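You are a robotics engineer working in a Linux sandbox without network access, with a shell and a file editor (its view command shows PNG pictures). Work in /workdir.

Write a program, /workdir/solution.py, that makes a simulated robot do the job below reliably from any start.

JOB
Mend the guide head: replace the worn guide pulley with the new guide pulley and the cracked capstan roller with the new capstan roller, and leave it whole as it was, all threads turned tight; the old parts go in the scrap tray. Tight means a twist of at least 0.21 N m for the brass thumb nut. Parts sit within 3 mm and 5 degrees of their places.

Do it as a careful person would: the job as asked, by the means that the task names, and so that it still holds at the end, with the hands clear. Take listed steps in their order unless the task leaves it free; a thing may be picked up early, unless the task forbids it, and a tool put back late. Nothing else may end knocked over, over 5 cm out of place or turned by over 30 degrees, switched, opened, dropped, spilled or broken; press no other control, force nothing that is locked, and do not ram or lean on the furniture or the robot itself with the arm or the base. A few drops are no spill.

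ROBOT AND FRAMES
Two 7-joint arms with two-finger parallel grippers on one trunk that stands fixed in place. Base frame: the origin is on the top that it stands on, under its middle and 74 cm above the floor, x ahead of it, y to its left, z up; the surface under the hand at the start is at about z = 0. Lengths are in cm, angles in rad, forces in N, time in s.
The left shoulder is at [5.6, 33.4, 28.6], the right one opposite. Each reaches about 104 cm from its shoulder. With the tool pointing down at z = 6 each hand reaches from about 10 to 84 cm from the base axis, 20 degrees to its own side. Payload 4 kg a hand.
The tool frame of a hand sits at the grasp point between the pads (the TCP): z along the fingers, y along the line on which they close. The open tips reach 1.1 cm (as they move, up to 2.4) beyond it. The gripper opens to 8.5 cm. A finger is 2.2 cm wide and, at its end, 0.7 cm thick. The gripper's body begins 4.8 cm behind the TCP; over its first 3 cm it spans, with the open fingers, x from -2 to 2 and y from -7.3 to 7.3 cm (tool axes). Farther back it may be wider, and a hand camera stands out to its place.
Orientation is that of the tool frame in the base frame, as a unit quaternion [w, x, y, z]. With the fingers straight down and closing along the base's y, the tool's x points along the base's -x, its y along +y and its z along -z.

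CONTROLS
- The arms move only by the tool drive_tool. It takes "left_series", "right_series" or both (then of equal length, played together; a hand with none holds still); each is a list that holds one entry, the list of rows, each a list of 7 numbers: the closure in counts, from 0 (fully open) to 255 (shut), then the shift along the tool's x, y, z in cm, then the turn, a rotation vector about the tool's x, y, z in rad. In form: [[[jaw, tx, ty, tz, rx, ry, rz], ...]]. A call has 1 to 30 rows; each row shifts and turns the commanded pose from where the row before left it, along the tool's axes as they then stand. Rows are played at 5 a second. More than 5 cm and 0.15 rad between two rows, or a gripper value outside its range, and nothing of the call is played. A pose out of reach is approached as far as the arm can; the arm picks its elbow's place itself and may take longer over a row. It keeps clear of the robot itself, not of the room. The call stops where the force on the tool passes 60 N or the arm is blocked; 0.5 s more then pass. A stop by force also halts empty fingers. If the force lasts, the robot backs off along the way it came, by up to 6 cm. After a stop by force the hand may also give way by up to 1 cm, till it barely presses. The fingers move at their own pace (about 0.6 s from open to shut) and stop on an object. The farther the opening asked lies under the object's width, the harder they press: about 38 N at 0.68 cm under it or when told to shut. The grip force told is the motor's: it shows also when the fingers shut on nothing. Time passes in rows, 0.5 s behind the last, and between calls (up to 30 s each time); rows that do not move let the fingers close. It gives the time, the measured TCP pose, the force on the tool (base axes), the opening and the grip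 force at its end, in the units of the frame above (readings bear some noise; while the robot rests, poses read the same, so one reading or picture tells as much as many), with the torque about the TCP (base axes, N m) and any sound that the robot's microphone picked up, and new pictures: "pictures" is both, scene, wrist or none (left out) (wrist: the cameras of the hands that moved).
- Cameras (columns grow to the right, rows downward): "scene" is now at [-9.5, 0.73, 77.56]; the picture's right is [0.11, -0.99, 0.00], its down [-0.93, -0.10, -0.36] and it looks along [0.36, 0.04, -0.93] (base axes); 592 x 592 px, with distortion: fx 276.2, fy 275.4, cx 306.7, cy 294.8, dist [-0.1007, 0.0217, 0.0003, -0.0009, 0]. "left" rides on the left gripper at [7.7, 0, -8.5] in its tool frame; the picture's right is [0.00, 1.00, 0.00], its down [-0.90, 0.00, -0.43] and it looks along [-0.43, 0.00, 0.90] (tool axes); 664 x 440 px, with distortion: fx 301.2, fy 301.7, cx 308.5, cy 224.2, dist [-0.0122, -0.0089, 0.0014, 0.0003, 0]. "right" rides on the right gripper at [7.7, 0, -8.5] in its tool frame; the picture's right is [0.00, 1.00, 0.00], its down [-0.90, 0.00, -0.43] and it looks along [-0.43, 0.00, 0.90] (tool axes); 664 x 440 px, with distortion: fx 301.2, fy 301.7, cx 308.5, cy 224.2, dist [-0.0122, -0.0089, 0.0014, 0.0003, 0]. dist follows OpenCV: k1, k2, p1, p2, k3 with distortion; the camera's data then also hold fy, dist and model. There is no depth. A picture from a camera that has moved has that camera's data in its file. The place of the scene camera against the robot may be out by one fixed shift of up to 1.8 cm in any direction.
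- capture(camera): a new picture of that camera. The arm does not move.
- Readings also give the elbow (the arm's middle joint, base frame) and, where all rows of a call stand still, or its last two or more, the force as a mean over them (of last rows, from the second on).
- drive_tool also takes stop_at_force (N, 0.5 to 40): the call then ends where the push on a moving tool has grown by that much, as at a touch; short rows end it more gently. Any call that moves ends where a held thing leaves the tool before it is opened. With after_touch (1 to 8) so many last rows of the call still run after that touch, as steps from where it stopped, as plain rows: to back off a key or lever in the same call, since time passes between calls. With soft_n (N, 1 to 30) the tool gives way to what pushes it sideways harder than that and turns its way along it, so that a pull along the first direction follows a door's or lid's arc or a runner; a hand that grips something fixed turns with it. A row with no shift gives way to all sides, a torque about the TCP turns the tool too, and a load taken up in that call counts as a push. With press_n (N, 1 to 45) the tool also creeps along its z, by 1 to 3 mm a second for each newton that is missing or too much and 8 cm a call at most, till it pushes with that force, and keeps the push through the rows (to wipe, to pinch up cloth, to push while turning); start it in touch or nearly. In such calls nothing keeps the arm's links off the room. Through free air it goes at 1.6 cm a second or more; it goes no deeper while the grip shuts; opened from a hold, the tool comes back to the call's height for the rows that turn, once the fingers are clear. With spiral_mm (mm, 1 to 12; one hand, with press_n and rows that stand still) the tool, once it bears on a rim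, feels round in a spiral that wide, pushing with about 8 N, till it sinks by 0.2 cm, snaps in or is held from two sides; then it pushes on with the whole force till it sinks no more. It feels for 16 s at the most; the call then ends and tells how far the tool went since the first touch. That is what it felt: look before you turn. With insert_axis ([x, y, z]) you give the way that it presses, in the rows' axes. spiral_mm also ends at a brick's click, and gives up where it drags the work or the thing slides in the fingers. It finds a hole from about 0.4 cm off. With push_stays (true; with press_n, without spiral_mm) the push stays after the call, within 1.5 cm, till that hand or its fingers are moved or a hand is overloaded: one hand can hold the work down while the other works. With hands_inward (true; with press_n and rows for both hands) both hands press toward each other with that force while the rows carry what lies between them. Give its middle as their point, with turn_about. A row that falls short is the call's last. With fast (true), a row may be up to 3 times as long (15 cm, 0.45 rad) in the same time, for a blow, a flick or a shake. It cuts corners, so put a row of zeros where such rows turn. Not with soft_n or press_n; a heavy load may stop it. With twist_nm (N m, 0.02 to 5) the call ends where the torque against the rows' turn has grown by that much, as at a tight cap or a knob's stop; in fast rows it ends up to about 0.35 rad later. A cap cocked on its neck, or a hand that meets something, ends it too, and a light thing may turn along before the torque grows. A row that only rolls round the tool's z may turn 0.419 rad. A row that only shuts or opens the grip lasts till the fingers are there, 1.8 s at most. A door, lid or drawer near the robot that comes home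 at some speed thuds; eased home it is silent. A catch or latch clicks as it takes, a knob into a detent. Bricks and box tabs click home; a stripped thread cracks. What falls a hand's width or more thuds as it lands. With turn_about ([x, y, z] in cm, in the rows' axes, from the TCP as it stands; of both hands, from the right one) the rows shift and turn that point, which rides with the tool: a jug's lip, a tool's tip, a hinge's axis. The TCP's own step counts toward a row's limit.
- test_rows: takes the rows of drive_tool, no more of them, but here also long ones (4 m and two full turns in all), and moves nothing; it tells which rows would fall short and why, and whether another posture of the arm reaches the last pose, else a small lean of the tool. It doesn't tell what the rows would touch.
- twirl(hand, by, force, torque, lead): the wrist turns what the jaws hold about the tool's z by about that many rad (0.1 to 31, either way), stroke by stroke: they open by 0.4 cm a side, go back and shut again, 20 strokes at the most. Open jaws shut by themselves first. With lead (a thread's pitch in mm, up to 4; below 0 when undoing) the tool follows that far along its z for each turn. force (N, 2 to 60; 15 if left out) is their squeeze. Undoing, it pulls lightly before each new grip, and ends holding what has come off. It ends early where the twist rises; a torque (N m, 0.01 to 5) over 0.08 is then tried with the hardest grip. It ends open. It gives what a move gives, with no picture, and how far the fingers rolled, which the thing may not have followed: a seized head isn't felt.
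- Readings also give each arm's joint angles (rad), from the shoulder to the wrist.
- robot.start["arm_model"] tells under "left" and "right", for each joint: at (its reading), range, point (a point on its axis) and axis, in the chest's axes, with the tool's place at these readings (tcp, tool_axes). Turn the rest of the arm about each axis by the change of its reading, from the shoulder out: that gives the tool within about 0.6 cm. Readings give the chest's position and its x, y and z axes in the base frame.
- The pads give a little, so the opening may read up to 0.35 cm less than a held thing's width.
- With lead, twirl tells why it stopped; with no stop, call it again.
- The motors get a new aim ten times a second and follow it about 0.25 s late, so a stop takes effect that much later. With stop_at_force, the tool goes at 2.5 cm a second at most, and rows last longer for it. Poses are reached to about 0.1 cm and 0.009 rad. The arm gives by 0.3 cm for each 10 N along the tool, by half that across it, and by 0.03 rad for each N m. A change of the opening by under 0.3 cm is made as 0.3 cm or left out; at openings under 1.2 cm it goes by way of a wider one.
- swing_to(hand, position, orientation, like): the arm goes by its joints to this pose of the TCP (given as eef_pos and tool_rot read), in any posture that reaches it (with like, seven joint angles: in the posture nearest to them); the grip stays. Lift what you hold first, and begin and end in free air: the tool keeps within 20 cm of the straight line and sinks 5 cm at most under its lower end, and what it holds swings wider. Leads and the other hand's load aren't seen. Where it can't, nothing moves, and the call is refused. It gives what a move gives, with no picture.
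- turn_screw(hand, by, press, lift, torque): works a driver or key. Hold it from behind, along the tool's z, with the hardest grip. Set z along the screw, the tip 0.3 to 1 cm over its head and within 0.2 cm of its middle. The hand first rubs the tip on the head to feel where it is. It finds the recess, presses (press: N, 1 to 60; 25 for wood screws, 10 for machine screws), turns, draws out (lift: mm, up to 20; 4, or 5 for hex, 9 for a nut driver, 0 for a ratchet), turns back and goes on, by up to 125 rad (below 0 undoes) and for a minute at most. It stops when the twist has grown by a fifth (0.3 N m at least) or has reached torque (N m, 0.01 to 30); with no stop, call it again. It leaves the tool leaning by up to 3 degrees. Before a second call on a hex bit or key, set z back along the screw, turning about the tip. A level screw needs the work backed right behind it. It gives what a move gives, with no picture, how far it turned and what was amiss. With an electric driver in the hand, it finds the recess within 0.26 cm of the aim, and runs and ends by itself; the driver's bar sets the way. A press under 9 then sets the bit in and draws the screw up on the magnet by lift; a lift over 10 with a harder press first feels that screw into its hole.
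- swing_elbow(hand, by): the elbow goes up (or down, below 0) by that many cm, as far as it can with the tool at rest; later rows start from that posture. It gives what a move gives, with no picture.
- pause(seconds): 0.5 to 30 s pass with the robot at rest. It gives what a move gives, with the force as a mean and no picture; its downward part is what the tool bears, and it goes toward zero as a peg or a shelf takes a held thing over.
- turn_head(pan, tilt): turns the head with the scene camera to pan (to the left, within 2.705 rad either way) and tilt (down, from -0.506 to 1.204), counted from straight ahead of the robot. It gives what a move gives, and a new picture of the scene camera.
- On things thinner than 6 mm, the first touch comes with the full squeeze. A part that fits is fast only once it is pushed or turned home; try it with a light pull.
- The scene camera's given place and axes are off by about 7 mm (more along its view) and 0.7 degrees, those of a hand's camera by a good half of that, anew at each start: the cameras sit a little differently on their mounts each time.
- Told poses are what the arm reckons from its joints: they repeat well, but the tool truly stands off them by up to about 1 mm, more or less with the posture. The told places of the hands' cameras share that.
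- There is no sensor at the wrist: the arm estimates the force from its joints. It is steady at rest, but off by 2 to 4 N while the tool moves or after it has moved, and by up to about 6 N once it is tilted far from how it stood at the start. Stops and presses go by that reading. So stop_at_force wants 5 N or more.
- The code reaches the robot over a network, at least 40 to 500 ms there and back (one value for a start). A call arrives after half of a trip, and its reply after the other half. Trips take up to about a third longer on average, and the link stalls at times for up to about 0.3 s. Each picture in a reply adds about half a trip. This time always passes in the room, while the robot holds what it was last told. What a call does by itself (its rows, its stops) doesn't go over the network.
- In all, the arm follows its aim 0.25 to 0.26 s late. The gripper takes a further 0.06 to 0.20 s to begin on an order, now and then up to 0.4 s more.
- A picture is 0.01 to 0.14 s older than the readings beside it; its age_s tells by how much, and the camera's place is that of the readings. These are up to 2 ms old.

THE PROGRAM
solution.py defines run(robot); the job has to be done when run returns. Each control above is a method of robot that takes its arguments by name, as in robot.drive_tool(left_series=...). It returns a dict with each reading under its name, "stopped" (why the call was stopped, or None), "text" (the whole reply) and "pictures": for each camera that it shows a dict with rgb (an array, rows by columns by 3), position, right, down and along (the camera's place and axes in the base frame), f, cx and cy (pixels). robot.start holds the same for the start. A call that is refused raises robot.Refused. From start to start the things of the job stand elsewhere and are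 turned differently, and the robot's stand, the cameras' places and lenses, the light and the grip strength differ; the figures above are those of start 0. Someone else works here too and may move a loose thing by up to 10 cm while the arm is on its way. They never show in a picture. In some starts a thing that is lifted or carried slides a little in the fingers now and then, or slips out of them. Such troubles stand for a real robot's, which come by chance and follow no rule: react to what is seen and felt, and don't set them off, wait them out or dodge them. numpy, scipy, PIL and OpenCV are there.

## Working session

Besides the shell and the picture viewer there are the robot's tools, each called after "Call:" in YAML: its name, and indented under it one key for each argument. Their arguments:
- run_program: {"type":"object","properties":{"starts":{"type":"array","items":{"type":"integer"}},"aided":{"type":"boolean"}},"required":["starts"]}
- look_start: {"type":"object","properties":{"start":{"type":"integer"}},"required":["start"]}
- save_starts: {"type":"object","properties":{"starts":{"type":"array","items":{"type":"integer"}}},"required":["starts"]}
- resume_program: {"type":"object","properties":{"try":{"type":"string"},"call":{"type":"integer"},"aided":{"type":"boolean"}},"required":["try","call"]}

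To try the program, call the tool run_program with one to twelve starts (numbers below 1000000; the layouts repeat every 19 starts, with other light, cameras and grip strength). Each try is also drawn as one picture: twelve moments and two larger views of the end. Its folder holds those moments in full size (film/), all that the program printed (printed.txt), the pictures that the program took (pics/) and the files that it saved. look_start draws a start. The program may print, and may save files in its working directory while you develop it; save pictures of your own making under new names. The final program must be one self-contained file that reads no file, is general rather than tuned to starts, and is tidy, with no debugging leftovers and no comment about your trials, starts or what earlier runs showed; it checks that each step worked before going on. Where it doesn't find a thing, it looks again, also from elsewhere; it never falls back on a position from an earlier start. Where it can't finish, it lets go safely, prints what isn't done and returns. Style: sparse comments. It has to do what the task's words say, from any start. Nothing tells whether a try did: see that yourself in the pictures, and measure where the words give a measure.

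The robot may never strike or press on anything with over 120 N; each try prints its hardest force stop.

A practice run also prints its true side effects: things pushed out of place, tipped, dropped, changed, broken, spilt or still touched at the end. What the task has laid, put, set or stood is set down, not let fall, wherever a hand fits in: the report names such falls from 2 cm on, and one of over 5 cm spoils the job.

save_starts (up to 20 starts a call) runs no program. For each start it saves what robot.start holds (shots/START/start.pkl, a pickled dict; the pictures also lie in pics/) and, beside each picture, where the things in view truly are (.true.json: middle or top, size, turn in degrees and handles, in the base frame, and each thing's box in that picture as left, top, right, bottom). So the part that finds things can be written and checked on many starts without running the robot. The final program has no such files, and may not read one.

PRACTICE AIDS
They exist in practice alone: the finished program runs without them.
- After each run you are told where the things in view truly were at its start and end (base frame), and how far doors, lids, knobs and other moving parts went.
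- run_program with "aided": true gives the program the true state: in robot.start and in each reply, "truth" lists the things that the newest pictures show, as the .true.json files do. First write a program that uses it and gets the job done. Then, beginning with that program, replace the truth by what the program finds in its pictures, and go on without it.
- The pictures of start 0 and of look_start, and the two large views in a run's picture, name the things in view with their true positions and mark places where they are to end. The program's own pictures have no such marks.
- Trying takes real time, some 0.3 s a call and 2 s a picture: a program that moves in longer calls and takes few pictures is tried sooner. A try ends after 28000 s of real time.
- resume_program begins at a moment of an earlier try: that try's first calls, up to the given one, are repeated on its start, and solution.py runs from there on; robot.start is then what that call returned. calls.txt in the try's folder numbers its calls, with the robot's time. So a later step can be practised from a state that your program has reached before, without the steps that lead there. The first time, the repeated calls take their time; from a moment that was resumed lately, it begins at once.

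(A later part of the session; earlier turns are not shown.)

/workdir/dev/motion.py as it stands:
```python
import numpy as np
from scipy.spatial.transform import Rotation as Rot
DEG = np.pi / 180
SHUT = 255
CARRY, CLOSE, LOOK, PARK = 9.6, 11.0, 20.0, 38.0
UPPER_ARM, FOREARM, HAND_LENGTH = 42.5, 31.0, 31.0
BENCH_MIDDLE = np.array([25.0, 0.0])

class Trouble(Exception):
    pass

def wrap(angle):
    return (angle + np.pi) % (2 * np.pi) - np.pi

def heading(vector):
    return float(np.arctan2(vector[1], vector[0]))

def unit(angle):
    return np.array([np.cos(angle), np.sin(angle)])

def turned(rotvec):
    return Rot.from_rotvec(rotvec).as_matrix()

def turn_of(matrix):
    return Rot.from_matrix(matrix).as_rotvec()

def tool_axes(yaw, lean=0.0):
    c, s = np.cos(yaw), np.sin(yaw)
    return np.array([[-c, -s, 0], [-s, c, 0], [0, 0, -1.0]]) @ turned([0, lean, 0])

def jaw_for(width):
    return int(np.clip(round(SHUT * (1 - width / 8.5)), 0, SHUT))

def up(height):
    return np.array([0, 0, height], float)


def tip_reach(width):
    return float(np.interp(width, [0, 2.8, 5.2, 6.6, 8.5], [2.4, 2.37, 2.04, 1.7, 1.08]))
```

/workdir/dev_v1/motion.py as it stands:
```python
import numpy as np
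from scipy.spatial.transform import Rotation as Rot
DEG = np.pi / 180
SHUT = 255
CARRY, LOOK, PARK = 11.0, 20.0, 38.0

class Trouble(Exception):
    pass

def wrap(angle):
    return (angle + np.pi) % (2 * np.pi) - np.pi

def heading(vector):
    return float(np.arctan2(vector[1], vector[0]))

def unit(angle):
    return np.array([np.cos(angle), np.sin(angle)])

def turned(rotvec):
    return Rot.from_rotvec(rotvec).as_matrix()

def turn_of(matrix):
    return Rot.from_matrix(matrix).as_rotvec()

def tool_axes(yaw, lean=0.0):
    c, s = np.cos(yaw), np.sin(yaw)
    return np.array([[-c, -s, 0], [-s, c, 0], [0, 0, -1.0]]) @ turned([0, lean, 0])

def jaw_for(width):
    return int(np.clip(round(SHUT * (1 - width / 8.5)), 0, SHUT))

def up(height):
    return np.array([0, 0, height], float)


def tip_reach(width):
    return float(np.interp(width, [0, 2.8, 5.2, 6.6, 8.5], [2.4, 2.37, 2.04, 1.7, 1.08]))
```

```bash
cd /workdir && cat dev/vision.py
```

```text
import itertools
from collections import namedtuple

import cv2
import numpy as np
from scipy import ndimage
from scipy.optimize import least_squares
from motion import *

# Sizes in cm. A part's own frame has its origin in the middle of its foot.
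SCREWS = np.array([[a * 10.5, b * 3.4, 0.88] for a in (-1, 1) for b in (-1, 1)])
SCREW_RINGS = (0.17, 0.41, 0.62), (0.2, 1, 0)
HUB_RINGS = (0.45, 0.62, 0.92, 1.1), (None, 1, 0, 1)
PIN_PITCH, STUD_PITCH = 5.8, 10.0


def grid(centre, reach, height, cell):
    steps = np.arange(-round(reach / cell), round(reach / cell) + 1) * cell
    return np.stack(np.broadcast_arrays(centre[0] + steps[:, None], centre[1] + steps, float(height)), -1)


class View:
    """A picture with its camera; `fix` corrects the camera's told place and axes."""

    def __init__(self, picture, fix):
        rgb = np.asarray(picture['rgb'], np.float32)[..., :3]
        pixels = rgb[::6, ::6].reshape(-1, 3)
        pale = pixels[np.ptp(pixels, axis=1) < 0.3 * pixels.max(1)]
        ranked = pale[np.argsort(pale.sum(1))]
        self.rgb = rgb / np.median(ranked[len(ranked) // 3:], axis=0)
        u, _, vt = np.linalg.svd(np.array([picture['right'], picture['down'], picture['along']], float).T)
        self.told = np.array(picture['position'], float), u @ vt
        self.focal = np.array([picture['f'], picture.get('fy', picture['f'])])
        self.middle = np.array([picture['cx'], picture['cy']])
        self.lens = np.array(picture.get('dist', np.zeros(5)), float)
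        self.adjust(fix)

    def adjust(self, fix):
        self.eye = self.told[0] + self.told[1] @ fix[:3]
        self.axes = self.told[1] @ turned(fix[3:])
        return self

    def project(self, points):
        local = (np.asarray(points, float) - self.eye) @ self.axes
        depth = np.maximum(local[..., 2], 1e-3)
        x, y = local[..., 0] / depth, local[..., 1] / depth
        r = x * x + y * y
        k1, k2, p1, p2, k3 = self.lens
        gain = 1 + r * (k1 + r * (k2 + r * k3))
        pixels = np.stack([x * gain + 2 * p1 * x * y + p2 * (r + 2 * x * x),
                           y * gain + p1 * (r + 2 * y * y) + 2 * p2 * x * y], -1) * self.focal + self.middle
        pixels[r > 3] = -1e3
        return pixels

    def sees(self, points, margin=3):
        pixels = self.project(points)
        return np.all((pixels > margin) & (pixels < np.array(self.rgb.shape[1::-1]) - 1 - margin), -1)

    def sample(self, pixels):
        pixels = pixels.astype(np.float32)
        colours = cv2.remap(self.rgb, pixels[..., 0], pixels[..., 1], cv2.INTER_CUBIC, borderMode=cv2.BORDER_REPLICATE)
        return np.maximum(colours, 0)

    def colours(self, points):
        return self.sample(self.project(points)[None])[0]

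    def plan(self, centre, reach, height, cell):
        """The picture laid onto a level plane, and the points of its cells."""
        points = grid(centre, reach, height, cell)
        return self.sample(self.project(points)), points


def grey(rgb):
    return rgb.mean(-1)


def warmth(rgb):
    return (rgb[..., 0] - rgb[..., 2]) / (rgb[..., 0] + rgb[..., 2] + 0.15)


def brassiness(rgb):
    return warmth(rgb) + np.clip(rgb[..., 0] - 1.1, 0, 0.4)


def blueness(rgb):
    return -warmth(rgb)


def redness(rgb):
    return (rgb[..., 0] - rgb[..., 1]) / (rgb[..., 0] + rgb[..., 1] + 0.15)


def likeness(image, radii, levels, cell):
    """Correlation of every spot of a plan with a pattern of rings; a first level of None is left open."""
    steps = np.arange(-int(radii[-1] / cell), int(radii[-1] / cell) + 1) * cell
    r = np.hypot(steps[:, None], steps)
    mask = (r <= radii[-1]) & ((r >= radii[0]) | (levels[0] is not None))
    levels = [levels[1] if levels[0] is None else levels[0], *levels[1:]]
    pattern = sum((outer - inner) * np.clip((r - radius) / (1.5 * cell) + 0.5, 0, 1)
                  for radius, inner, outer in zip(radii, levels, levels[1:]))
    pattern = (pattern - pattern[mask].mean()) / pattern[mask].std()
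    weights = mask / mask.sum()
    image = image.astype(float)
    mean, square, product = (cv2.filter2D(a, -1, b) for a, b in
                             ((image, weights), (image * image, weights), (image, weights * pattern)))
    return product / np.sqrt(np.maximum(square - mean * mean, 0) + 0.03 ** 2)


def peaks(view, score, points, least, most=12):
    """Local maxima of a score, best first, placed between the cells."""
    cell = points[1, 0, 0] - points[0, 0, 0]
    tops = (score == ndimage.maximum_filter(score, max(3, int(1.5 / cell)))) & (score > least)
    tops[[0, -1]] = tops[:, [0, -1]] = False
    found = []
    for i, j in sorted(np.argwhere(tops), key=lambda at: -score[tuple(at)]):
        point = points[i, j].copy()
        for axis, (a, b, c) in enumerate((score[i - 1:i + 2, j], score[i, j - 1:j + 2])):
            point[axis] += cell * 0.5 * (a - c) / min(a - 2 * b + c, -1e-6)
        if view.sees(point, 8):
            found.append((point, float(score[i, j])))
    return found[:most]


def patches(mask, points, lengths, widths):
    """Oblong patches of a mask within the given sizes, as (centre, heading, length) of the long side."""
    labels, count = ndimage.label(ndimage.binary_opening(mask))
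    found = []
    for label in range(1, count + 1):
        centre, size, angle = cv2.minAreaRect(points[labels == label][:, :2].astype(np.float32))
        if lengths[0] < max(size) < lengths[1] and widths[0] < min(size) < widths[1]:
            found.append((np.array(centre), (angle + 90 * (size[1] > size[0])) * DEG, max(size)))
    return found


def blue_strips(view, centre, reach, height, lengths):
    """Patches that may be the bar; glare can leave it only faintly blue."""
    image, points = view.plan(centre, reach, height, 0.2)
    tone = blueness(image) * view.sees(points, 0)
    found = []
    for level in (0.1, 0.2, 0.35):
        found += [patch for patch in patches(tone > level, points, lengths, (0.8, 4.8))
                  if all(np.linalg.norm(patch[0] - other[0]) > 0.5 for other in found)]
    return found


def placed(pose, local):
    """Points of a level thing whose pose is (x, y, heading)."""
    return np.asarray(local, float) @ turned([0, 0, pose[2]]).T + [pose[0], pose[1], 0]


def find_screws(view, pose, reach):
    found = []
    for index, guess in enumerate(placed(pose, SCREWS)):
        image, points = view.plan(guess, reach + 0.6, guess[2], 0.04)
        for point, _ in peaks(view, likeness(grey(image), *SCREW_RINGS, 0.04), points, 0.8, 1):
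            if np.linalg.norm(point - guess) < reach:
                found.append((view, index, view.project(point)))
    return found


def ring(radius, height, count=40, along=0.0):
    normals = np.array([[*unit(a), 0] for a in np.arange(count) * 2 * np.pi / count])
    return radius * normals + [along, 0, height], normals


def rim(half, corner):
    sides = []
    for axis in (0, 1):
        across = half[1 - axis] - corner
        for sign in (-1, 1):
            normal = sign * np.eye(3)[axis]
            sides += [(half[axis] * normal + t * np.eye(3)[1 - axis], normal)
                      for t in np.linspace(-across, across, max(5, int(across * 4)))]
    return tuple(np.array(a) for a in zip(*sides))


# An outline has a row for each point: its place, its tangent, its outward direction, and whether
# the shape's tone rises (1), falls (-1) or just changes (0) that way.
def edge(points, normals, sense, face=0):
    return np.column_stack([points, np.cross(up(1), normals), normals + up(face), np.full(len(points), sense)])


def prism(eye, points, normals, foot, top, sense):
    facing = np.sum(normals * (eye - points), 1) > 0
    return np.vstack([edge(points + up(height), normals, sense, face)[facing != (face * (eye[2] - height) > 0)]
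                      for height, face in ((foot, -1), (top, 1))])


def cylinder(eye, radius, foot, top, sense):
    rows, offset = [prism(eye, *ring(radius, 0, int(radius * 20 + 20)), foot, top, sense)], np.linalg.norm(eye[:2])
    if offset > max(abs(eye[2]), radius):
        for side in (-1, 1):
            normal = np.append(unit(heading(eye) + side * np.arccos(radius / offset)), 0)
            rows += [[*(radius * normal + up(z)), *up(1), *normal, sense] for z in np.arange(foot + 0.2, top - 0.1, 0.2)]
    return np.vstack(rows)


def open_face(eye, height):
    """The heights of those faces of a flat part that the eye sees at a fair angle."""
    return [z for z, face in ((0, -1), (height, 1)) if face * (eye[2] - z) > 0.3 * np.linalg.norm(eye)]


def hub_outline(eye):
    return np.vstack([np.empty((0, 10))] + [edge(*ring(radius, z), sense) for z in open_face(eye, 2.2)
                                            for radius, sense in ((0.624, -1), (0.92, 1))])


def roller_outline(radius):
    return lambda eye: np.vstack([cylinder(eye, radius, 0, 2.2, 0), hub_outline(eye)[::2]])


def nut_top(eye):
    return edge(*ring(1.28, 1.5, 60), 0)


def nut_outline(eye):
    rows = [cylinder(eye, 1.35, 0.5, 1.47, -1)]
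    collar = cylinder(eye, 0.8, 0, 0.5, 0)
    collar = collar[collar[:, 2] < 0.5]
    if eye[2] > 0.5:
        points = collar[:, :3]
        through = points + (eye - points) * (0.5 - points[:, 2:]) / (eye[2] - points[:, 2:])
        collar = collar[np.linalg.norm(through[:, :2], axis=1) > 1.55]
    for z in open_face(eye, 1.5):
        top = nut_top(eye)[::2]
        rows.append(top[top[:, 6:9] @ eye > 0.25 * np.linalg.norm(eye)] if z else edge(*ring(0.3, 0, 12), 0))
    return np.vstack([*rows, collar])


def bar_outline(eye):
    holes = [edge(*ring(radius, z, 24, along), 0) for z in open_face(eye, 1.0)
             for pitch, radius in ((0, 0.455), (PIN_PITCH, 0.455), (STUD_PITCH, 0.35)) for along in {pitch, -pitch}]
    return np.vstack([prism(eye, *rim((11.4, 1.2), 0.3), 0, 0.95, -1), *holes])


def tray_outline(eye):
    return prism(eye, *rim((8.0, 6.0), 1.5), 0, 3.5, -1)


# A footprint is a box of half sides `half`, rounded by `radius`; `grip` is the TCP's height over the foot.
# `outline` holds the crisp edges of a part that lies flat, `body` all that shows from any side.
Shape = namedtuple('Shape', 'half radius height width grip outline body tone')
NUT = Shape((0, 0), 1.4, 1.5, 2.7, 2.6, nut_top, nut_outline, brassiness)
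PULLEY = Shape((0, 0), 2.4, 2.2, 4.72, 2.4, hub_outline, roller_outline(2.37), grey)
CAPSTAN = Shape((0, 0), 2.6, 2.2, 5.12, 2.4, hub_outline, roller_outline(2.58), grey)
BAR = Shape((10.2, 0), 1.2, 1.0, 2.4, 2.55, bar_outline, bar_outline, blueness)
TRAY = Shape((7.0, 5.0), 1.0, 3.5, None, None, tray_outline, tray_outline, redness)


def middle_of(shape, origin, axes):
    return origin + axes[:, 2] * shape.height / 2


def hang_of(shape, axes):
    """How far a part's lowest point lies under its origin."""
    return shape.half[0] * abs(axes[2, 0]) + shape.radius * np.hypot(*axes[2, :2]) - min(0, axes[2, 2] * shape.height)


def draw_outline(view, origin, axes, outline):
    """The rows of an outline that are in the picture, their pixels, and the outward directions there."""
    rows = outline(axes.T @ (view.eye - origin))
    rows = rows[view.sees(origin + rows[:, :3] @ axes.T)]
    pixels, ahead, outside = (view.project(origin + (rows[:, :3] + 0.02 * step) @ axes.T)
                              for step in (0, rows[:, 3:6], rows[:, 6:9]))
    across = (ahead - pixels)[:, ::-1] * [1, -1] / np.linalg.norm(ahead - pixels + 1e-9, axis=1)[:, None]
    return rows, pixels, across * np.sign(np.sum(across * (outside - pixels), 1))[:, None]


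def trace_edges(view, origin, axes, outline, tone, reach):
    """For each point of an outline: the picture's normal, the edge found along it, and whether there is one."""
    rows, pixels, across = draw_outline(view, origin, axes, outline)
    if len(rows) < 12:
        return None
    sense, along = rows[:, 9:], across[:, ::-1] * [1, -1]
    offsets = np.arange(-reach - 1.5, reach + 1.6, 0.5)
    strip = pixels[:, None] + offsets[:, None] * across[:, None]
    colours = np.mean([view.sample(strip + k * along[:, None]) for k in (-1, 0, 1)], 0)
    tones = tone(colours)
    right_way = np.clip(sense * (tones[:, 4:] - tones[:, :-4]) / 0.04, 0, 1)
    slope = np.abs(colours[:, 4:] - colours[:, :-4]).mean(-1) * np.where(sense == 0, 1, right_way)
    offsets = offsets[2:-2]
    crest = (slope[:, 1:-1] >= np.maximum(slope[:, :-2], slope[:, 2:])) & (slope[:, 1:-1] > 0.04)
    best = 1 + np.argmax(crest * (slope * np.exp(-0.5 * (offsets / reach) ** 2))[:, 1:-1], 1)
    a, b, c = (slope[np.arange(len(best)), best + k] for k in (-1, 0, 1))
    shift = offsets[best] + 0.5 * np.clip(0.5 * (a - c) / np.minimum(a - 2 * b + c, -1e-6), -1, 1)
    return view, rows[:, :3], across, pixels + shift[:, None] * across, crest.any(1)


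Fit = namedtuple('Fit', 'origin axes agreement points')


def fit_outline(views, origin, axes, outline, tone, spread, frame=np.eye(3), reaches=(6, 3, 2)):
    """Moves a pose till its outline lies on the pictures' edges. `spread` is the leeway of the three
    shifts and three turns in `frame`. Tells what share of how many points agrees."""
    spread = np.array(spread, float)
    free = spread > 0

    def pose(values):
        change = np.zeros(6)
        change[free] = values * spread[free]
        return origin + frame @ change[:3], turned(frame @ change[3:]) @ axes

    def misses(values):
        where, how = pose(values)
        return np.concatenate([np.sum((view.project(where + local @ how.T) - edges) * across, 1)
                               for view, local, across, edges, _ in traces])

    values = np.zeros(free.sum())
    for reach in reaches:
        traces = list(filter(None, (trace_edges(view, *pose(values), outline, tone, reach) for view in views)))
        if not traces:
            return Fit(origin, axes, 0.0, 0)
        strong = np.concatenate([trace[-1] for trace in traces])
        values = least_squares(lambda v: np.append(misses(v)[strong], 0.5 * v), values,
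                               loss='soft_l1' if reach > 3 else 'cauchy', f_scale=0.6).x
    return Fit(*pose(values), float(np.mean(strong & (np.abs(misses(values)) < 1.0))), len(strong))


def edge_nearness(view):
    """For each of twelve directions, how near each pixel is to an edge that faces that way."""
    image = cv2.GaussianBlur(np.sqrt(view.rgb), (0, 0), 0.9)
    slopes = np.stack(np.gradient(image, axis=(1, 0)))
    channel = np.argmax(np.hypot(*slopes), -1)
    dx, dy = np.take_along_axis(slopes, channel[None, ..., None], -1)[..., 0]
    edges = cv2.Canny(np.int16(dx * 1e4), np.int16(dy * 1e4), 80, 160, L2gradient=True) > 0
    facing = np.arctan2(dy, dx)
    gaps = [cv2.distanceTransform(np.uint8(~edges | (np.abs(np.cos(facing - k * np.pi / 12)) < 0.95)), cv2.DIST_L2, 3)
            for k in range(12)]
    return np.exp(-0.5 * (np.minimum(gaps, 20) / 2.2) ** 2)


def disc_poses(views, shape, centre, reach, floors, taken):
    """Likely poses of a round part that lies anyhow near a point but at none of the places taken, best first."""
    centre = np.append(centre[:2], 0)
    spots = grid(centre, reach, 0, 0.25).reshape(-1, 3)
    nearness, poses = [edge_nearness(view) for view in views], []
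    for tilt in np.arange(0, 181 if shape is NUT else 91, 15) * DEG:
        count = max(1, round(np.sin(tilt) * 24))
        for turn in np.arange(count) * 2 * np.pi / count:
            axes = turned(up(turn)) @ turned([0, tilt, 0])
            for floor in floors:
                rest = np.append(-axes[:2, 2] * shape.height / 2, floor + hang_of(shape, axes))
                middles = middle_of(shape, spots + rest, axes)
                score = -1e3 * np.sum(np.linalg.norm(middles[:, None] - taken, axis=2) < 1.5, 1)
                for view, near in zip(views, nearness):
                    _, pixels, across = draw_outline(view, centre + rest, axes, shape.body)
                    moved = pixels[::2] + (view.project(spots + rest) - view.project(centre + rest))[:, None]
                    at = np.clip(np.round(moved), 0, np.array(near.shape[:0:-1]) - 1).astype(int)
                    way = np.round(np.arctan2(across[::2, 1], across[::2, 0]) * 12 / np.pi).astype(int) % 12
                    score += np.sum(near[way, at[..., 1], at[..., 0]] - 0.4, 1)
                poses.append((score.max(), spots[np.argmax(score)] + rest, axes))
    return [pose[1:] for pose in sorted(poses, key=lambda pose: -pose[0])]


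def bar_poses(views, centre):
    """Likely poses of the bar as it lies anyhow, from the lines of sight to its ends."""
    rays = []
    for view in views:
        for xy, turn, length in blue_strips(view, centre, 24, 1.0, (20, 28)):
            half = length / 2 * unit(turn)
            if rays and half @ (rays[0][1][1] - rays[0][1][0])[:2] < 0:
                half = -half
            ends = np.array([np.append(xy + sign * half, 1.0) for sign in (-1, 1)])
            if view.sees(ends, 5).all():
                rays.append((view.eye, ends))
                break
    if len(rays) < 2:
        return []
    ends = []
    for end in (0, 1):
        ways = [(points[end] - eye) / np.linalg.norm(points[end] - eye) for eye, points in rays]
        planes = [np.eye(3) - np.outer(way, way) for way in ways]
        ends.append(np.linalg.lstsq(sum(planes), sum(plane @ ray[0] for plane, ray in zip(planes, rays)), rcond=None)[0])
    span = ends[1] - ends[0]
    level = turned(up(heading(span))) @ turned([0, -np.arctan2(span[2], np.hypot(*span[:2])), 0])
    rolled = [level @ turned([roll * DEG, 0, 0]) for roll in (0, 30, -30, 60, -60, 90)]
    return [(np.mean(ends, 0) - axes[:, 2] * BAR.height / 2, axes) for axes in rolled]


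def bare_table(image, near, known=False):
    """The cells of a plan that show known things or the open table top, which fills most of the cells `near`."""
    smooth = np.log(cv2.GaussianBlur(image, (0, 0), 1.0) + 0.05)
    change = smooth - np.median(smooth[near], axis=0)
    slope = np.hypot(*np.gradient(grey(smooth)))
    plain = (np.ptp(change, axis=-1) < 0.07) & (grey(change) > -0.6) & (grey(change) < 0.15) & (slope < 0.05)
    labels, _ = ndimage.label(ndimage.binary_opening(plain | known, np.ones((3, 3)), iterations=2))
    return (labels > 0) & (labels == np.argmax(np.bincount(labels[near & (labels > 0)], minlength=1)))


def colour_name(colours):
    """Goes by the differences between the channels, which glare hardly changes."""
    red, green, blue = np.median(colours, axis=0)
    if red - blue < 0.12:
        return 'white' if red > 0.55 and red - blue > -0.3 else 'other'
    if green - blue < 0.2 * (red - green) - 0.05:
        return 'other'
    if red - green > max(0.27 + 0.17 * blue, 0.8 * (green - blue)):
        return 'orange'
    return 'yellow' if red > 0.97 or green - blue > 1.15 * (red - green) else 'brown'


def seek_plate(view, guess, reach):
    """The plate's pose from the pattern of its corner screws, or None."""
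    image, points = view.plan(guess, reach + 12, SCREWS[0, 2], 0.06)
    spots = np.array([point for point, _ in peaks(view, likeness(grey(image), *SCREW_RINGS, 0.06), points, 0.65, 30)])
    poses = []
    for a, b in itertools.permutations(spots, 2):
        turn = heading(b - a)
        if abs(np.linalg.norm(b - a) - 2 * SCREWS[-1, 0]) < 1.0 and np.cos(turn - guess[2]) > 0:
            for across in SCREWS[:2, 1]:
                pose = np.append((a + b)[:2] / 2 + across * unit(turn + np.pi / 2), guess[2] + wrap(turn - guess[2]))
                misses = np.linalg.norm(placed(pose, SCREWS)[:, None] - spots, axis=2).min(1)
                poses.append((np.minimum(misses, 0.7).sum(), np.sum(misses < 0.5), pose))
    _, count, pose = min(poses, key=lambda entry: entry[0], default=(0, 0, None))
    return pose if count >= 3 else None


def fit_plate(sightings, pose, fix, calibrate=False):
    """The plate's pose, and if asked the camera's correction too, from sightings of its screws."""
    def misses(values):
        screws = placed(values[:3], SCREWS)
        return np.concatenate([view.adjust(values[3:] if calibrate else fix).project(screws[index]) - pixel
                               for view, index, pixel in sightings])

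    start = np.append(pose, fix) if calibrate else pose
    leeway = np.array([3, 3, 0.1, 0.5, 0.5, 0.5, 0.008, 0.008, 0.008])[:len(start)]
    values = start
    for loss in ('soft_l1', 'cauchy'):
        values = least_squares(lambda v: np.append(misses(v), 0.3 * (v - start) / leeway), values,
                               loss=loss, f_scale=0.5, x_scale=leeway).x
    return values[:3], values[3:] if calibrate else fix, float(np.percentile(np.abs(misses(values)), 75))


def sight(view, shape, centre, reach, floor):
    """Rough poses of things of this shape that lie flat on a floor, as (origin, axes, colour)."""
    top = floor + shape.height
    if shape is BAR:
        return [(np.append(xy, floor), turned(up(turn)), 'blue')
                for xy, turn, _ in blue_strips(view, centre, reach + 12, top, (20, 26))]
    if shape is NUT:
        image, points = view.plan(centre, reach + 2, top - 0.3, 0.1)
        score = likeness(np.minimum(brassiness(image), 0.4), (1.4, 2.0), (1, 0), 0.1)
    else:
        image, points = view.plan(centre, reach + 1, top, 0.07)
        score = likeness(grey(image), *HUB_RINGS, 0.07)
    body = ring(0.6 if shape is NUT else 1.7, 0)[0]
    return [(np.append(point[:2], floor), np.eye(3), colour_name(view.colours(point + body)))
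            for point, _ in peaks(view, score, points, 0.55)]
```

```bash
cd /workdir && cat dev/hand.py; cat dev/debug.py
```

```text
import contextlib
from vision import *


class Hand:
    """One arm. `aim` is the pose it was last sent to, `pos` and `rot` are what it reads."""

    def __init__(self, robot, side, room_for):
        self.robot, self.side, self.room_for = robot, side, room_for
        model = robot.start['arm_model'][side]
        self.shoulder = np.add(model['point'][0][:2], robot.start['chest position'][:2])
        self.sense = -np.sign(np.dot(model['axis'][6], model['tool_axes'][2]))
        self.swivel = np.sign(model['axis'][0][2])
        self.shoulder_height = robot.start['chest position'][2]
        self.stuck = False
        self.fix = np.zeros(6)
        self.held = self.hold = self.span = None
        self.note(robot.start)
        self.jaw = jaw_for(self.width)
        self.trim(1.0)

    def note(self, reply):
        self.reply = reply
        self.pos = np.array(reply[self.side + '_eef_pos'], float)
        self.rot = Rot.from_quat(np.roll(reply[self.side + '_tool_rot'], -1)).as_matrix()
        self.width = reply[self.side + '_width']
        self.force = np.array(reply[self.side + '_force'])
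        self.moment = np.array(reply[self.side + '_moment'])
        self.joints = reply[self.side + '_joint angles']
        self.wrist = self.joints[6]

    def trim(self, share=0.6):
        """Counts a share of the arm's lag as part of its aim, so that the next move takes it out."""
        if share == 1.0:
            self.aim, self.aim_rot = self.pos.copy(), self.rot.copy()
        else:
            self.aim = self.aim + share * (self.pos - self.aim)
            self.aim_rot = turned(share * turn_of(self.rot @ self.aim_rot.T)) @ self.aim_rot

    def attitude(self):
        yaw = heading(self.aim_rot[:2, 1]) - np.pi / 2
        fingers = tool_axes(yaw).T @ self.aim_rot[:, 2]
        return yaw, float(np.arctan2(fingers[0], fingers[2]))

    def radius(self, point):
        return np.linalg.norm(np.asarray(point)[..., :2] - self.shoulder, axis=-1)

    def wrist_for(self, point, yaw):
        return wrap(np.pi + self.sense * (yaw - heading(point[:2] - self.shoulder)))

    def yaw_for(self, point, wrist):
        return heading(point[:2] - self.shoulder) + self.sense * (wrist - np.pi)

    def rows(self, poses):
        rows, pos, rot = [], self.aim, self.aim_rot
        for next_pos, next_rot in poses:
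            rows.append([self.jaw, *(rot.T @ (next_pos - pos)), *turn_of(rot.T @ next_rot)])
            pos, rot = next_pos, next_rot
        return rows

    def still(self, count=1):
        return [[self.jaw, 0, 0, 0, 0, 0, 0]] * count

    def series(self, rows):
        return {self.side + '_series': [[[float(value) for value in row] for row in rows]]}

    def drive(self, rows, **options):
        """Plays rows; gives the reason if they were stopped."""
        for first in range(0, len(rows), 30):
            batch = rows[first:first + 30]
            self.note(self.robot.drive_tool(**self.series(batch), **options))
            if self.reply['stopped'] or 'press_n' in options:
                self.trim(1.0)
            else:
                for row in batch:
                    self.aim = self.aim + self.aim_rot @ row[1:4]
                    self.aim_rot = self.aim_rot @ turned(row[4:])
            if self.held and self.width < self.span - 0.6:
                raise Trouble('it slipped out of the fingers')
            if self.reply['stopped']:
                return self.reply['stopped']
        return None

    def line(self, target, rot=None, step=3.0, start=None):
        pos, first = start or (self.aim, self.aim_rot)
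        turn = np.zeros(3) if rot is None else turn_of(rot @ first.T)
        count = int(np.ceil(max(np.linalg.norm(target - pos) / step, np.linalg.norm(turn) / 0.14, 1)))
        return [(pos + (target - pos) * k, turned(turn * k) @ first) for k in np.arange(1, count + 1) / count]

    def route(self, target, yaw, lean=0.0, height=CARRY):
        """Up, across at a safe height without passing close to the shoulder or the wrist's stop, and down."""
        height = max(self.aim[2], target[2], height)
        first, last = np.append(self.aim[:2], height), np.append(target[:2], height)
        marks = self.line(first) if height > self.aim[2] + 0.3 else []
        start_yaw, start_lean = self.attitude()
        rough = heading(last[:2] - self.shoulder) - heading(first[:2] - self.shoulder) \
            + self.sense * (self.wrist_for(last, yaw) - self.wrist)
        swing = rough + wrap(yaw - start_yaw - rough)
        nearest = min(self.radius(first), self.radius(last), 30)
        count = int(np.ceil(max(np.linalg.norm(last - first) / 3.3, np.hypot(swing, lean - start_lean) / 0.13, 1)))
        for k in np.arange(1, count + 1) / count:
            point = first + k * (last - first)
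            point[:2] = self.shoulder + (point[:2] - self.shoulder) * max(1, nearest / self.radius(point))
            marks.append((point, tool_axes(start_yaw + k * swing, start_lean + k * (lean - start_lean))))
        marks += self.line(target, start=marks[-1]) if height > target[2] + 0.01 else []
        poses = [(self.aim, self.aim_rot)]
        for pos, rot in marks:
            poses += self.line(self.at_ease(pos, rot) if pos[2] > CLOSE + 1 else pos, rot, 4.0, poses[-1])
        return poses[1:]

    def at_ease(self, pos, rot):
        """A point, moved so far that the arm is not stretched and the upper arm not upright, where it would spin."""
        wrist = pos - HAND_LENGTH * rot[:, 2]
        height, radius = wrist[2] - self.shoulder_height, self.radius(wrist)
        least = np.sqrt(max((FOREARM + 7) ** 2 - (height - UPPER_ARM) ** 2, 0))
        most = np.sqrt((UPPER_ARM + FOREARM - 2) ** 2 - height ** 2)
        return pos + (np.clip(radius, least, most) - radius) * np.append(unit(heading(wrist[:2] - self.shoulder)), 0)

    def reaches(self, poses):
        stride = int(np.ceil(len(poses) / 30))
        rows = self.rows(poses[::-1][::stride][::-1])
        return 'short' not in self.robot.test_rows(**self.series(rows))['text']

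    def follow(self, poses):
        stopped = self.drive(self.rows(poses))
        if stopped:
            self.stuck = True
            raise Trouble(f'the arm was stopped: {stopped}')
        if np.linalg.norm(self.pos - self.aim) > 0.7 or np.linalg.norm(turn_of(self.rot.T @ self.aim_rot)) > 3 * DEG:
            self.trim(1.0)
            self.stuck = True
            raise Trouble('the arm fell short')

    def travel(self, target, yaw, lean=0.0, height=CARRY):
        """Follows a route; an empty hand passes high over large things on the way."""
        if self.stuck:
            self.work_free()
        elif not self.held and self.is_twisted():
            self.untwist()
        self.trim()
        poses = self.route(target, yaw, lean, height)
        rooms = [self.room_for(*pose) for pose in poses]
        if not self.held and min(rooms) < min(0, rooms[0], rooms[-1]) - 0.5:
            poses = self.route(target, yaw, lean, PARK)
        self.follow(poses)

    def approach(self, target):
        """Goes straight towards a point, as far as the arm can."""
        self.drive(self.rows(self.line(target)))
        self.trim(1.0)

    def work_free(self):
        self.stuck = False
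        self.approach(np.append(self.aim[:2], max(self.aim[2], CARRY)))
        way = BENCH_MIDDLE - self.aim[:2]
        if self.aim[2] > CARRY - 1:
            self.approach(self.aim + np.append(way * 10 / max(10, np.linalg.norm(way)), 0))
        if not self.held:
            self.untwist()

    def is_twisted(self):
        """Leaning far can leave the elbow or the wrist turned over."""
        astray = wrap(self.wrist - self.wrist_for(self.pos, self.attitude()[0]))
        return abs(self.joints[2]) > 2.2 or self.joints[5] < 0.1 or abs(astray) > 1.4

    def untwist(self):
        """Swings the empty arm, high up, back into its usual posture."""
        self.approach(self.at_ease(np.append(self.aim[:2], PARK), self.aim_rot))
        azimuth = np.clip(heading(self.pos[:2] - self.shoulder), -45 * DEG, 45 * DEG)
        for radius, wrist in itertools.product((45, 55, 40), (np.clip(self.wrist, -2, 2), 0.0)):
            spot = np.append(self.shoulder + radius * unit(azimuth), PARK)
            turn = np.roll(Rot.from_matrix(tool_axes(self.yaw_for(spot, wrist))).as_quat(), 1)
            with contextlib.suppress(self.robot.Refused):
                self.note(self.robot.swing_to(hand=self.side, position=spot.tolist(), orientation=turn.tolist(),
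                                              like=[float(self.swivel * azimuth), 0.3, 0, 1.3, 0, 1.5, float(wrist)]))
                break
        self.trim(1.0)

    def shift(self, target, rot=None):
        self.trim()
        self.follow(self.line(target, rot))

    def feel(self, target, step=0.17, force=6):
        """Creeps to a point; tells whether something stopped the hand on the way."""
        return bool(self.drive(self.rows(self.line(target, step=step)), stop_at_force=force))

    def rise(self, height=CARRY):
        if self.aim[2] < height - 0.3:
            self.follow(self.line(np.append(self.aim[:2], height), step=2.0))

    def roll(self, angle, lift=0.0, per_row=0.4):
        """Rows that roll the upright hand, anticlockwise as seen from above."""
        count = int(np.ceil(abs(angle) / per_row))
        return [[self.jaw, 0, 0, -lift / count, 0, 0, -angle / count] for _ in range(count)]

    def orbit(self, angle, pivot, lift):
        """Poses that screw the hand about an upright axis, anticlockwise as seen from above."""
        turns = [(k, turned(up(angle * k))) for k in np.linspace(0, 1, 35)[1:]]
        return [(pivot + turn @ (self.aim - pivot) + up(lift * k), turn @ self.aim_rot) for k, turn in turns]

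    def set_jaws(self, jaw):
        self.jaw = jaw
        self.drive(self.still())

    def look(self):
        return View(self.robot.capture(camera=self.side)['pictures'][self.side], self.fix)

    def park(self):
        spot = np.append(self.shoulder + 42 * unit(np.sign(self.shoulder[1]) * 50 * DEG), PARK)
        self.travel(spot, self.yaw_for(spot, np.clip(self.wrist, -1.5, 1.5)))
# ---- development hooks
import pickle as _pk, traceback as _tb, time as _time, copy as _copy, os as _os
np.set_printoptions(precision=2, suppress=True, linewidth=220)
_F = open('log.txt', 'w'); _REC = []; _STATES = {}
RESUME = None
_TRUE = {'new guide pulley': 'guide pulley', 'sound guide pulley': 'guide pulley', 'new capstan roller': 'capstan roller'}
def _w(*a):
    _F.write(' '.join(f'{x:.2f}' if isinstance(x, (float, np.floating)) else str(x) for x in a) + '\n'); _F.flush()
class _Robot:
    def __init__(s, r): s.r = r; s.start = r.start; s.Refused = r.Refused; s.n = 0; s.t = 0; s.truth = r.start.get('truth') or []; s.pics = []
    def __getattr__(s, name):
        def call(**kw):
            s.n += 1
            out = getattr(s.r, name)(**kw)
            s.t = out.get('t', s.t); s.truth = out.get('truth') or s.truth
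            for cam, p in (out.get('pictures') or {}).items(): s.pics.append((s.n, cam))
            q = out.get('right_joint angles')
            if name == 'swing_to' or q and q[5] < 0.1: _w('   !', s.n, name, q, out.get('right_eef_pos'))
            extra = [l for l in out['text'].split('\n') if l and not l.startswith(('stops so far', 't:', 'left_', 'right_', 'chest', 'head', 'left joints', 'right joints'))]
            if name == 'drive_tool' and extra and not (len(extra) == 1 and 'changed by as much' in extra[0]): _w('   #', s.n, s.t, ' | '.join(extra)[:200], out.get('right_eef_pos'), out.get('left_eef_pos'))
            return out
        return call
_PK = ('mounted', 'seat', 'pos', 'axes', 'fallen'); _HK = ('fix', 'hold', 'span', 'jaw', 'aim', 'aim_rot', 'pos', 'rot', 'width', 'force', 'moment', 'wrist', 'shoulder', 'sense', 'joints')
class _Job(Job):
    done = -1
    def log(s, *a):
        if a[0] == 'STEP': s.done += 1
        if a[0] in ('STEP', 'RECOVER'): s.save()
        _w(f'[{s.robot.n} {s.robot.t:.0f}s]', *a)
    def save(s):
        _STATES[s.robot.n] = _copy.deepcopy(dict(done=s.done, parts=[{k: v for k, v in vars(p).items() if k != 'shape'} for p in s.parts], hands=[{k: getattr(h, k) for k in _HK} for h in s.hands],
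            held=[s.parts.index(h.held) if h.held else None for h in s.hands], hand=s.hands.index(s.hand), worker=s.hands.index(s.worker),
            job={k: v for k, v in vars(s).items() if k in ('plate', 'tray', 'scene_fix', 'clutter')}))
        _pk.dump((_STATES, s.table), open('states.pkl', 'wb'))
    def restore(s, folder, n):
        states, s.table = _pk.load(open(f'/workdir/runs/{folder}/states.pkl', 'rb')); st = states[n]
        s.table = (s.table[0], s.table[1], list(s.table[2]))
        if (s.table[2][1][:20] == 0).any():
            m = s.table[2][1] == 0; m[:110] = False; s.table[2][1] = ndimage.distance_transform_edt(~m) * 0.5
        for p, d in zip(s.parts, st['parts']): vars(p).update(d)
        for h, d, held in zip(s.hands, st['hands'], st['held']): vars(h).update(d); h.held = None if held is None else s.parts[held]
        s.hand, s.worker = s.hands[st['hand']], s.hands[st['worker']]; vars(s).update(st['job']); s.robot.n = n; s.first = st['done']; s.done = s.first - 1
    first = 0
    def steps(s): return Job.steps(s)[s.first:]
    def true(s, part, origin, axes=np.eye(3)):
        c = [t for t in s.robot.truth if t['name'] == _TRUE.get(part.name, part.name) and 'centre' in t]
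        if not c: return ''
        mid = middle_of(part.shape, origin, axes)
        t = min(c, key=lambda t: np.linalg.norm(np.array(t['centre']) - mid))
        return f"err {mid - t['centre']} tilt {t['tilt']} yaw {t['yaw']}"
    def rec(s, what, part, **kw):
        h = s.hand
        _REC.append(_copy.deepcopy(dict(what=what, name=part and part.name, n=s.robot.n, pic=len(s.robot.pics), side=h.side, pos=h.pos, rot=h.rot, fix=h.fix, width=h.width, hold=h.hold, plate=s.plate, tray=s.tray, truth=s.robot.truth, **kw)))
        _pk.dump(_REC, open('rec.pkl', 'wb'))
    def spot(s, view, part, centre, reach):
        ok = Job.spot(s, view, part, centre, reach)
        s.log('spot', part.name, ok, 'from z', s.hand.pos[2], *([part.pos, 'q', _Q[-1], s.true(part, part.pos)] if ok else [centre])); s.rec('spot', part, centre=centre, reach=reach, ok=ok, found=part.pos, axes=part.axes); return ok
    def study(s, part, point, reach):
        k = len(_Q); t = _time.time(); taken = [middle_of(o.shape, *s.pose_of(o)) for o in s.others(part)]; ok = Job.study(s, part, point, reach)
        s.log('study', part.name, point, reach, ok, 'q', max(_Q[k:], default=0), *([middle_of(part.shape, part.pos, part.axes), part.axes[:, 2], 'fallen', part.fallen, s.true(part, part.pos, part.axes)] if ok else [s.true(part, point)]))
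        s.rec('study', part, centre=point, reach=reach, ok=ok, found=part.pos, axes=part.axes, taken=taken); return ok
    def inspect(s, *a):
        before = s.hand.hold; ok = Job.inspect(s, *a); h = s.hand; o, a = h.hold
        s.log('inspect', ok, o, 'was', before[0], 'tilt', a[:2, 2] / DEG, 'q', _Q[-1], 'w', h.width, s.true(h.held, h.pos + h.rot @ o, h.rot @ a)); s.rec('inspect', h.held, before=before); return ok
    def measure_plate(s, part):
        b = s.plate.copy(); Job.measure_plate(s, part); s.log('plate', s.plate[:2], s.plate[2] / DEG, 'seat moved', (s.seat_of(part) - placed(b, part.seat))[:2])
    def survey(s):
        Job.survey(s); s.log('survey', s.plate, s.tray, s.worker.fix[:3], s.worker.fix[3:] / DEG, 'worn', s.seat_of(s.worn), s.pulley.pos, s.capstan.pos)
    def choose_grip(s, part):
        r = Job.choose_grip(s, part); s.log('grip', r.hand.side, 'turn', r.turn / DEG, 'lean', r.lean / DEG, 'along', r.along, 'open', r.opening, 'room', r.room, 'cost', r.cost); return r
    def set_down(s, spot, yaw, lean):
        s.log('set_down', spot, yaw / DEG, 'lean', lean / DEG, s.clutter); Job.set_down(s, spot, yaw, lean)
    def check_seated(s, part):
        ok = Job.check_seated(s, part); s.log('check', part.name, ok, 'q', _Q[-1], s.true(part, s.seat_of(part))); s.rec('check', part); return ok
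    def recover(s):
        s.log('RECOVER'); Job.recover(s)
_Q = [0]
_fit = fit_outline
def fit_outline(*a, **k):
    r = _fit(*a, **k); _Q.append(r[2]); return r
_print = print
def print(*a): _w('PRINT', *a); _print(*a)
def _make(robot):
    if RESUME: robot.start.setdefault('arm_model', _pk.load(open('/workdir/shots/0/start.pkl', 'rb'))['arm_model'])
    job = _Job(_Robot(robot))
    if RESUME: job.restore(*RESUME)
    return job
def run(robot):
    job = _make(robot)
    if RESUME: Job.recover(job)
    job.run()
```

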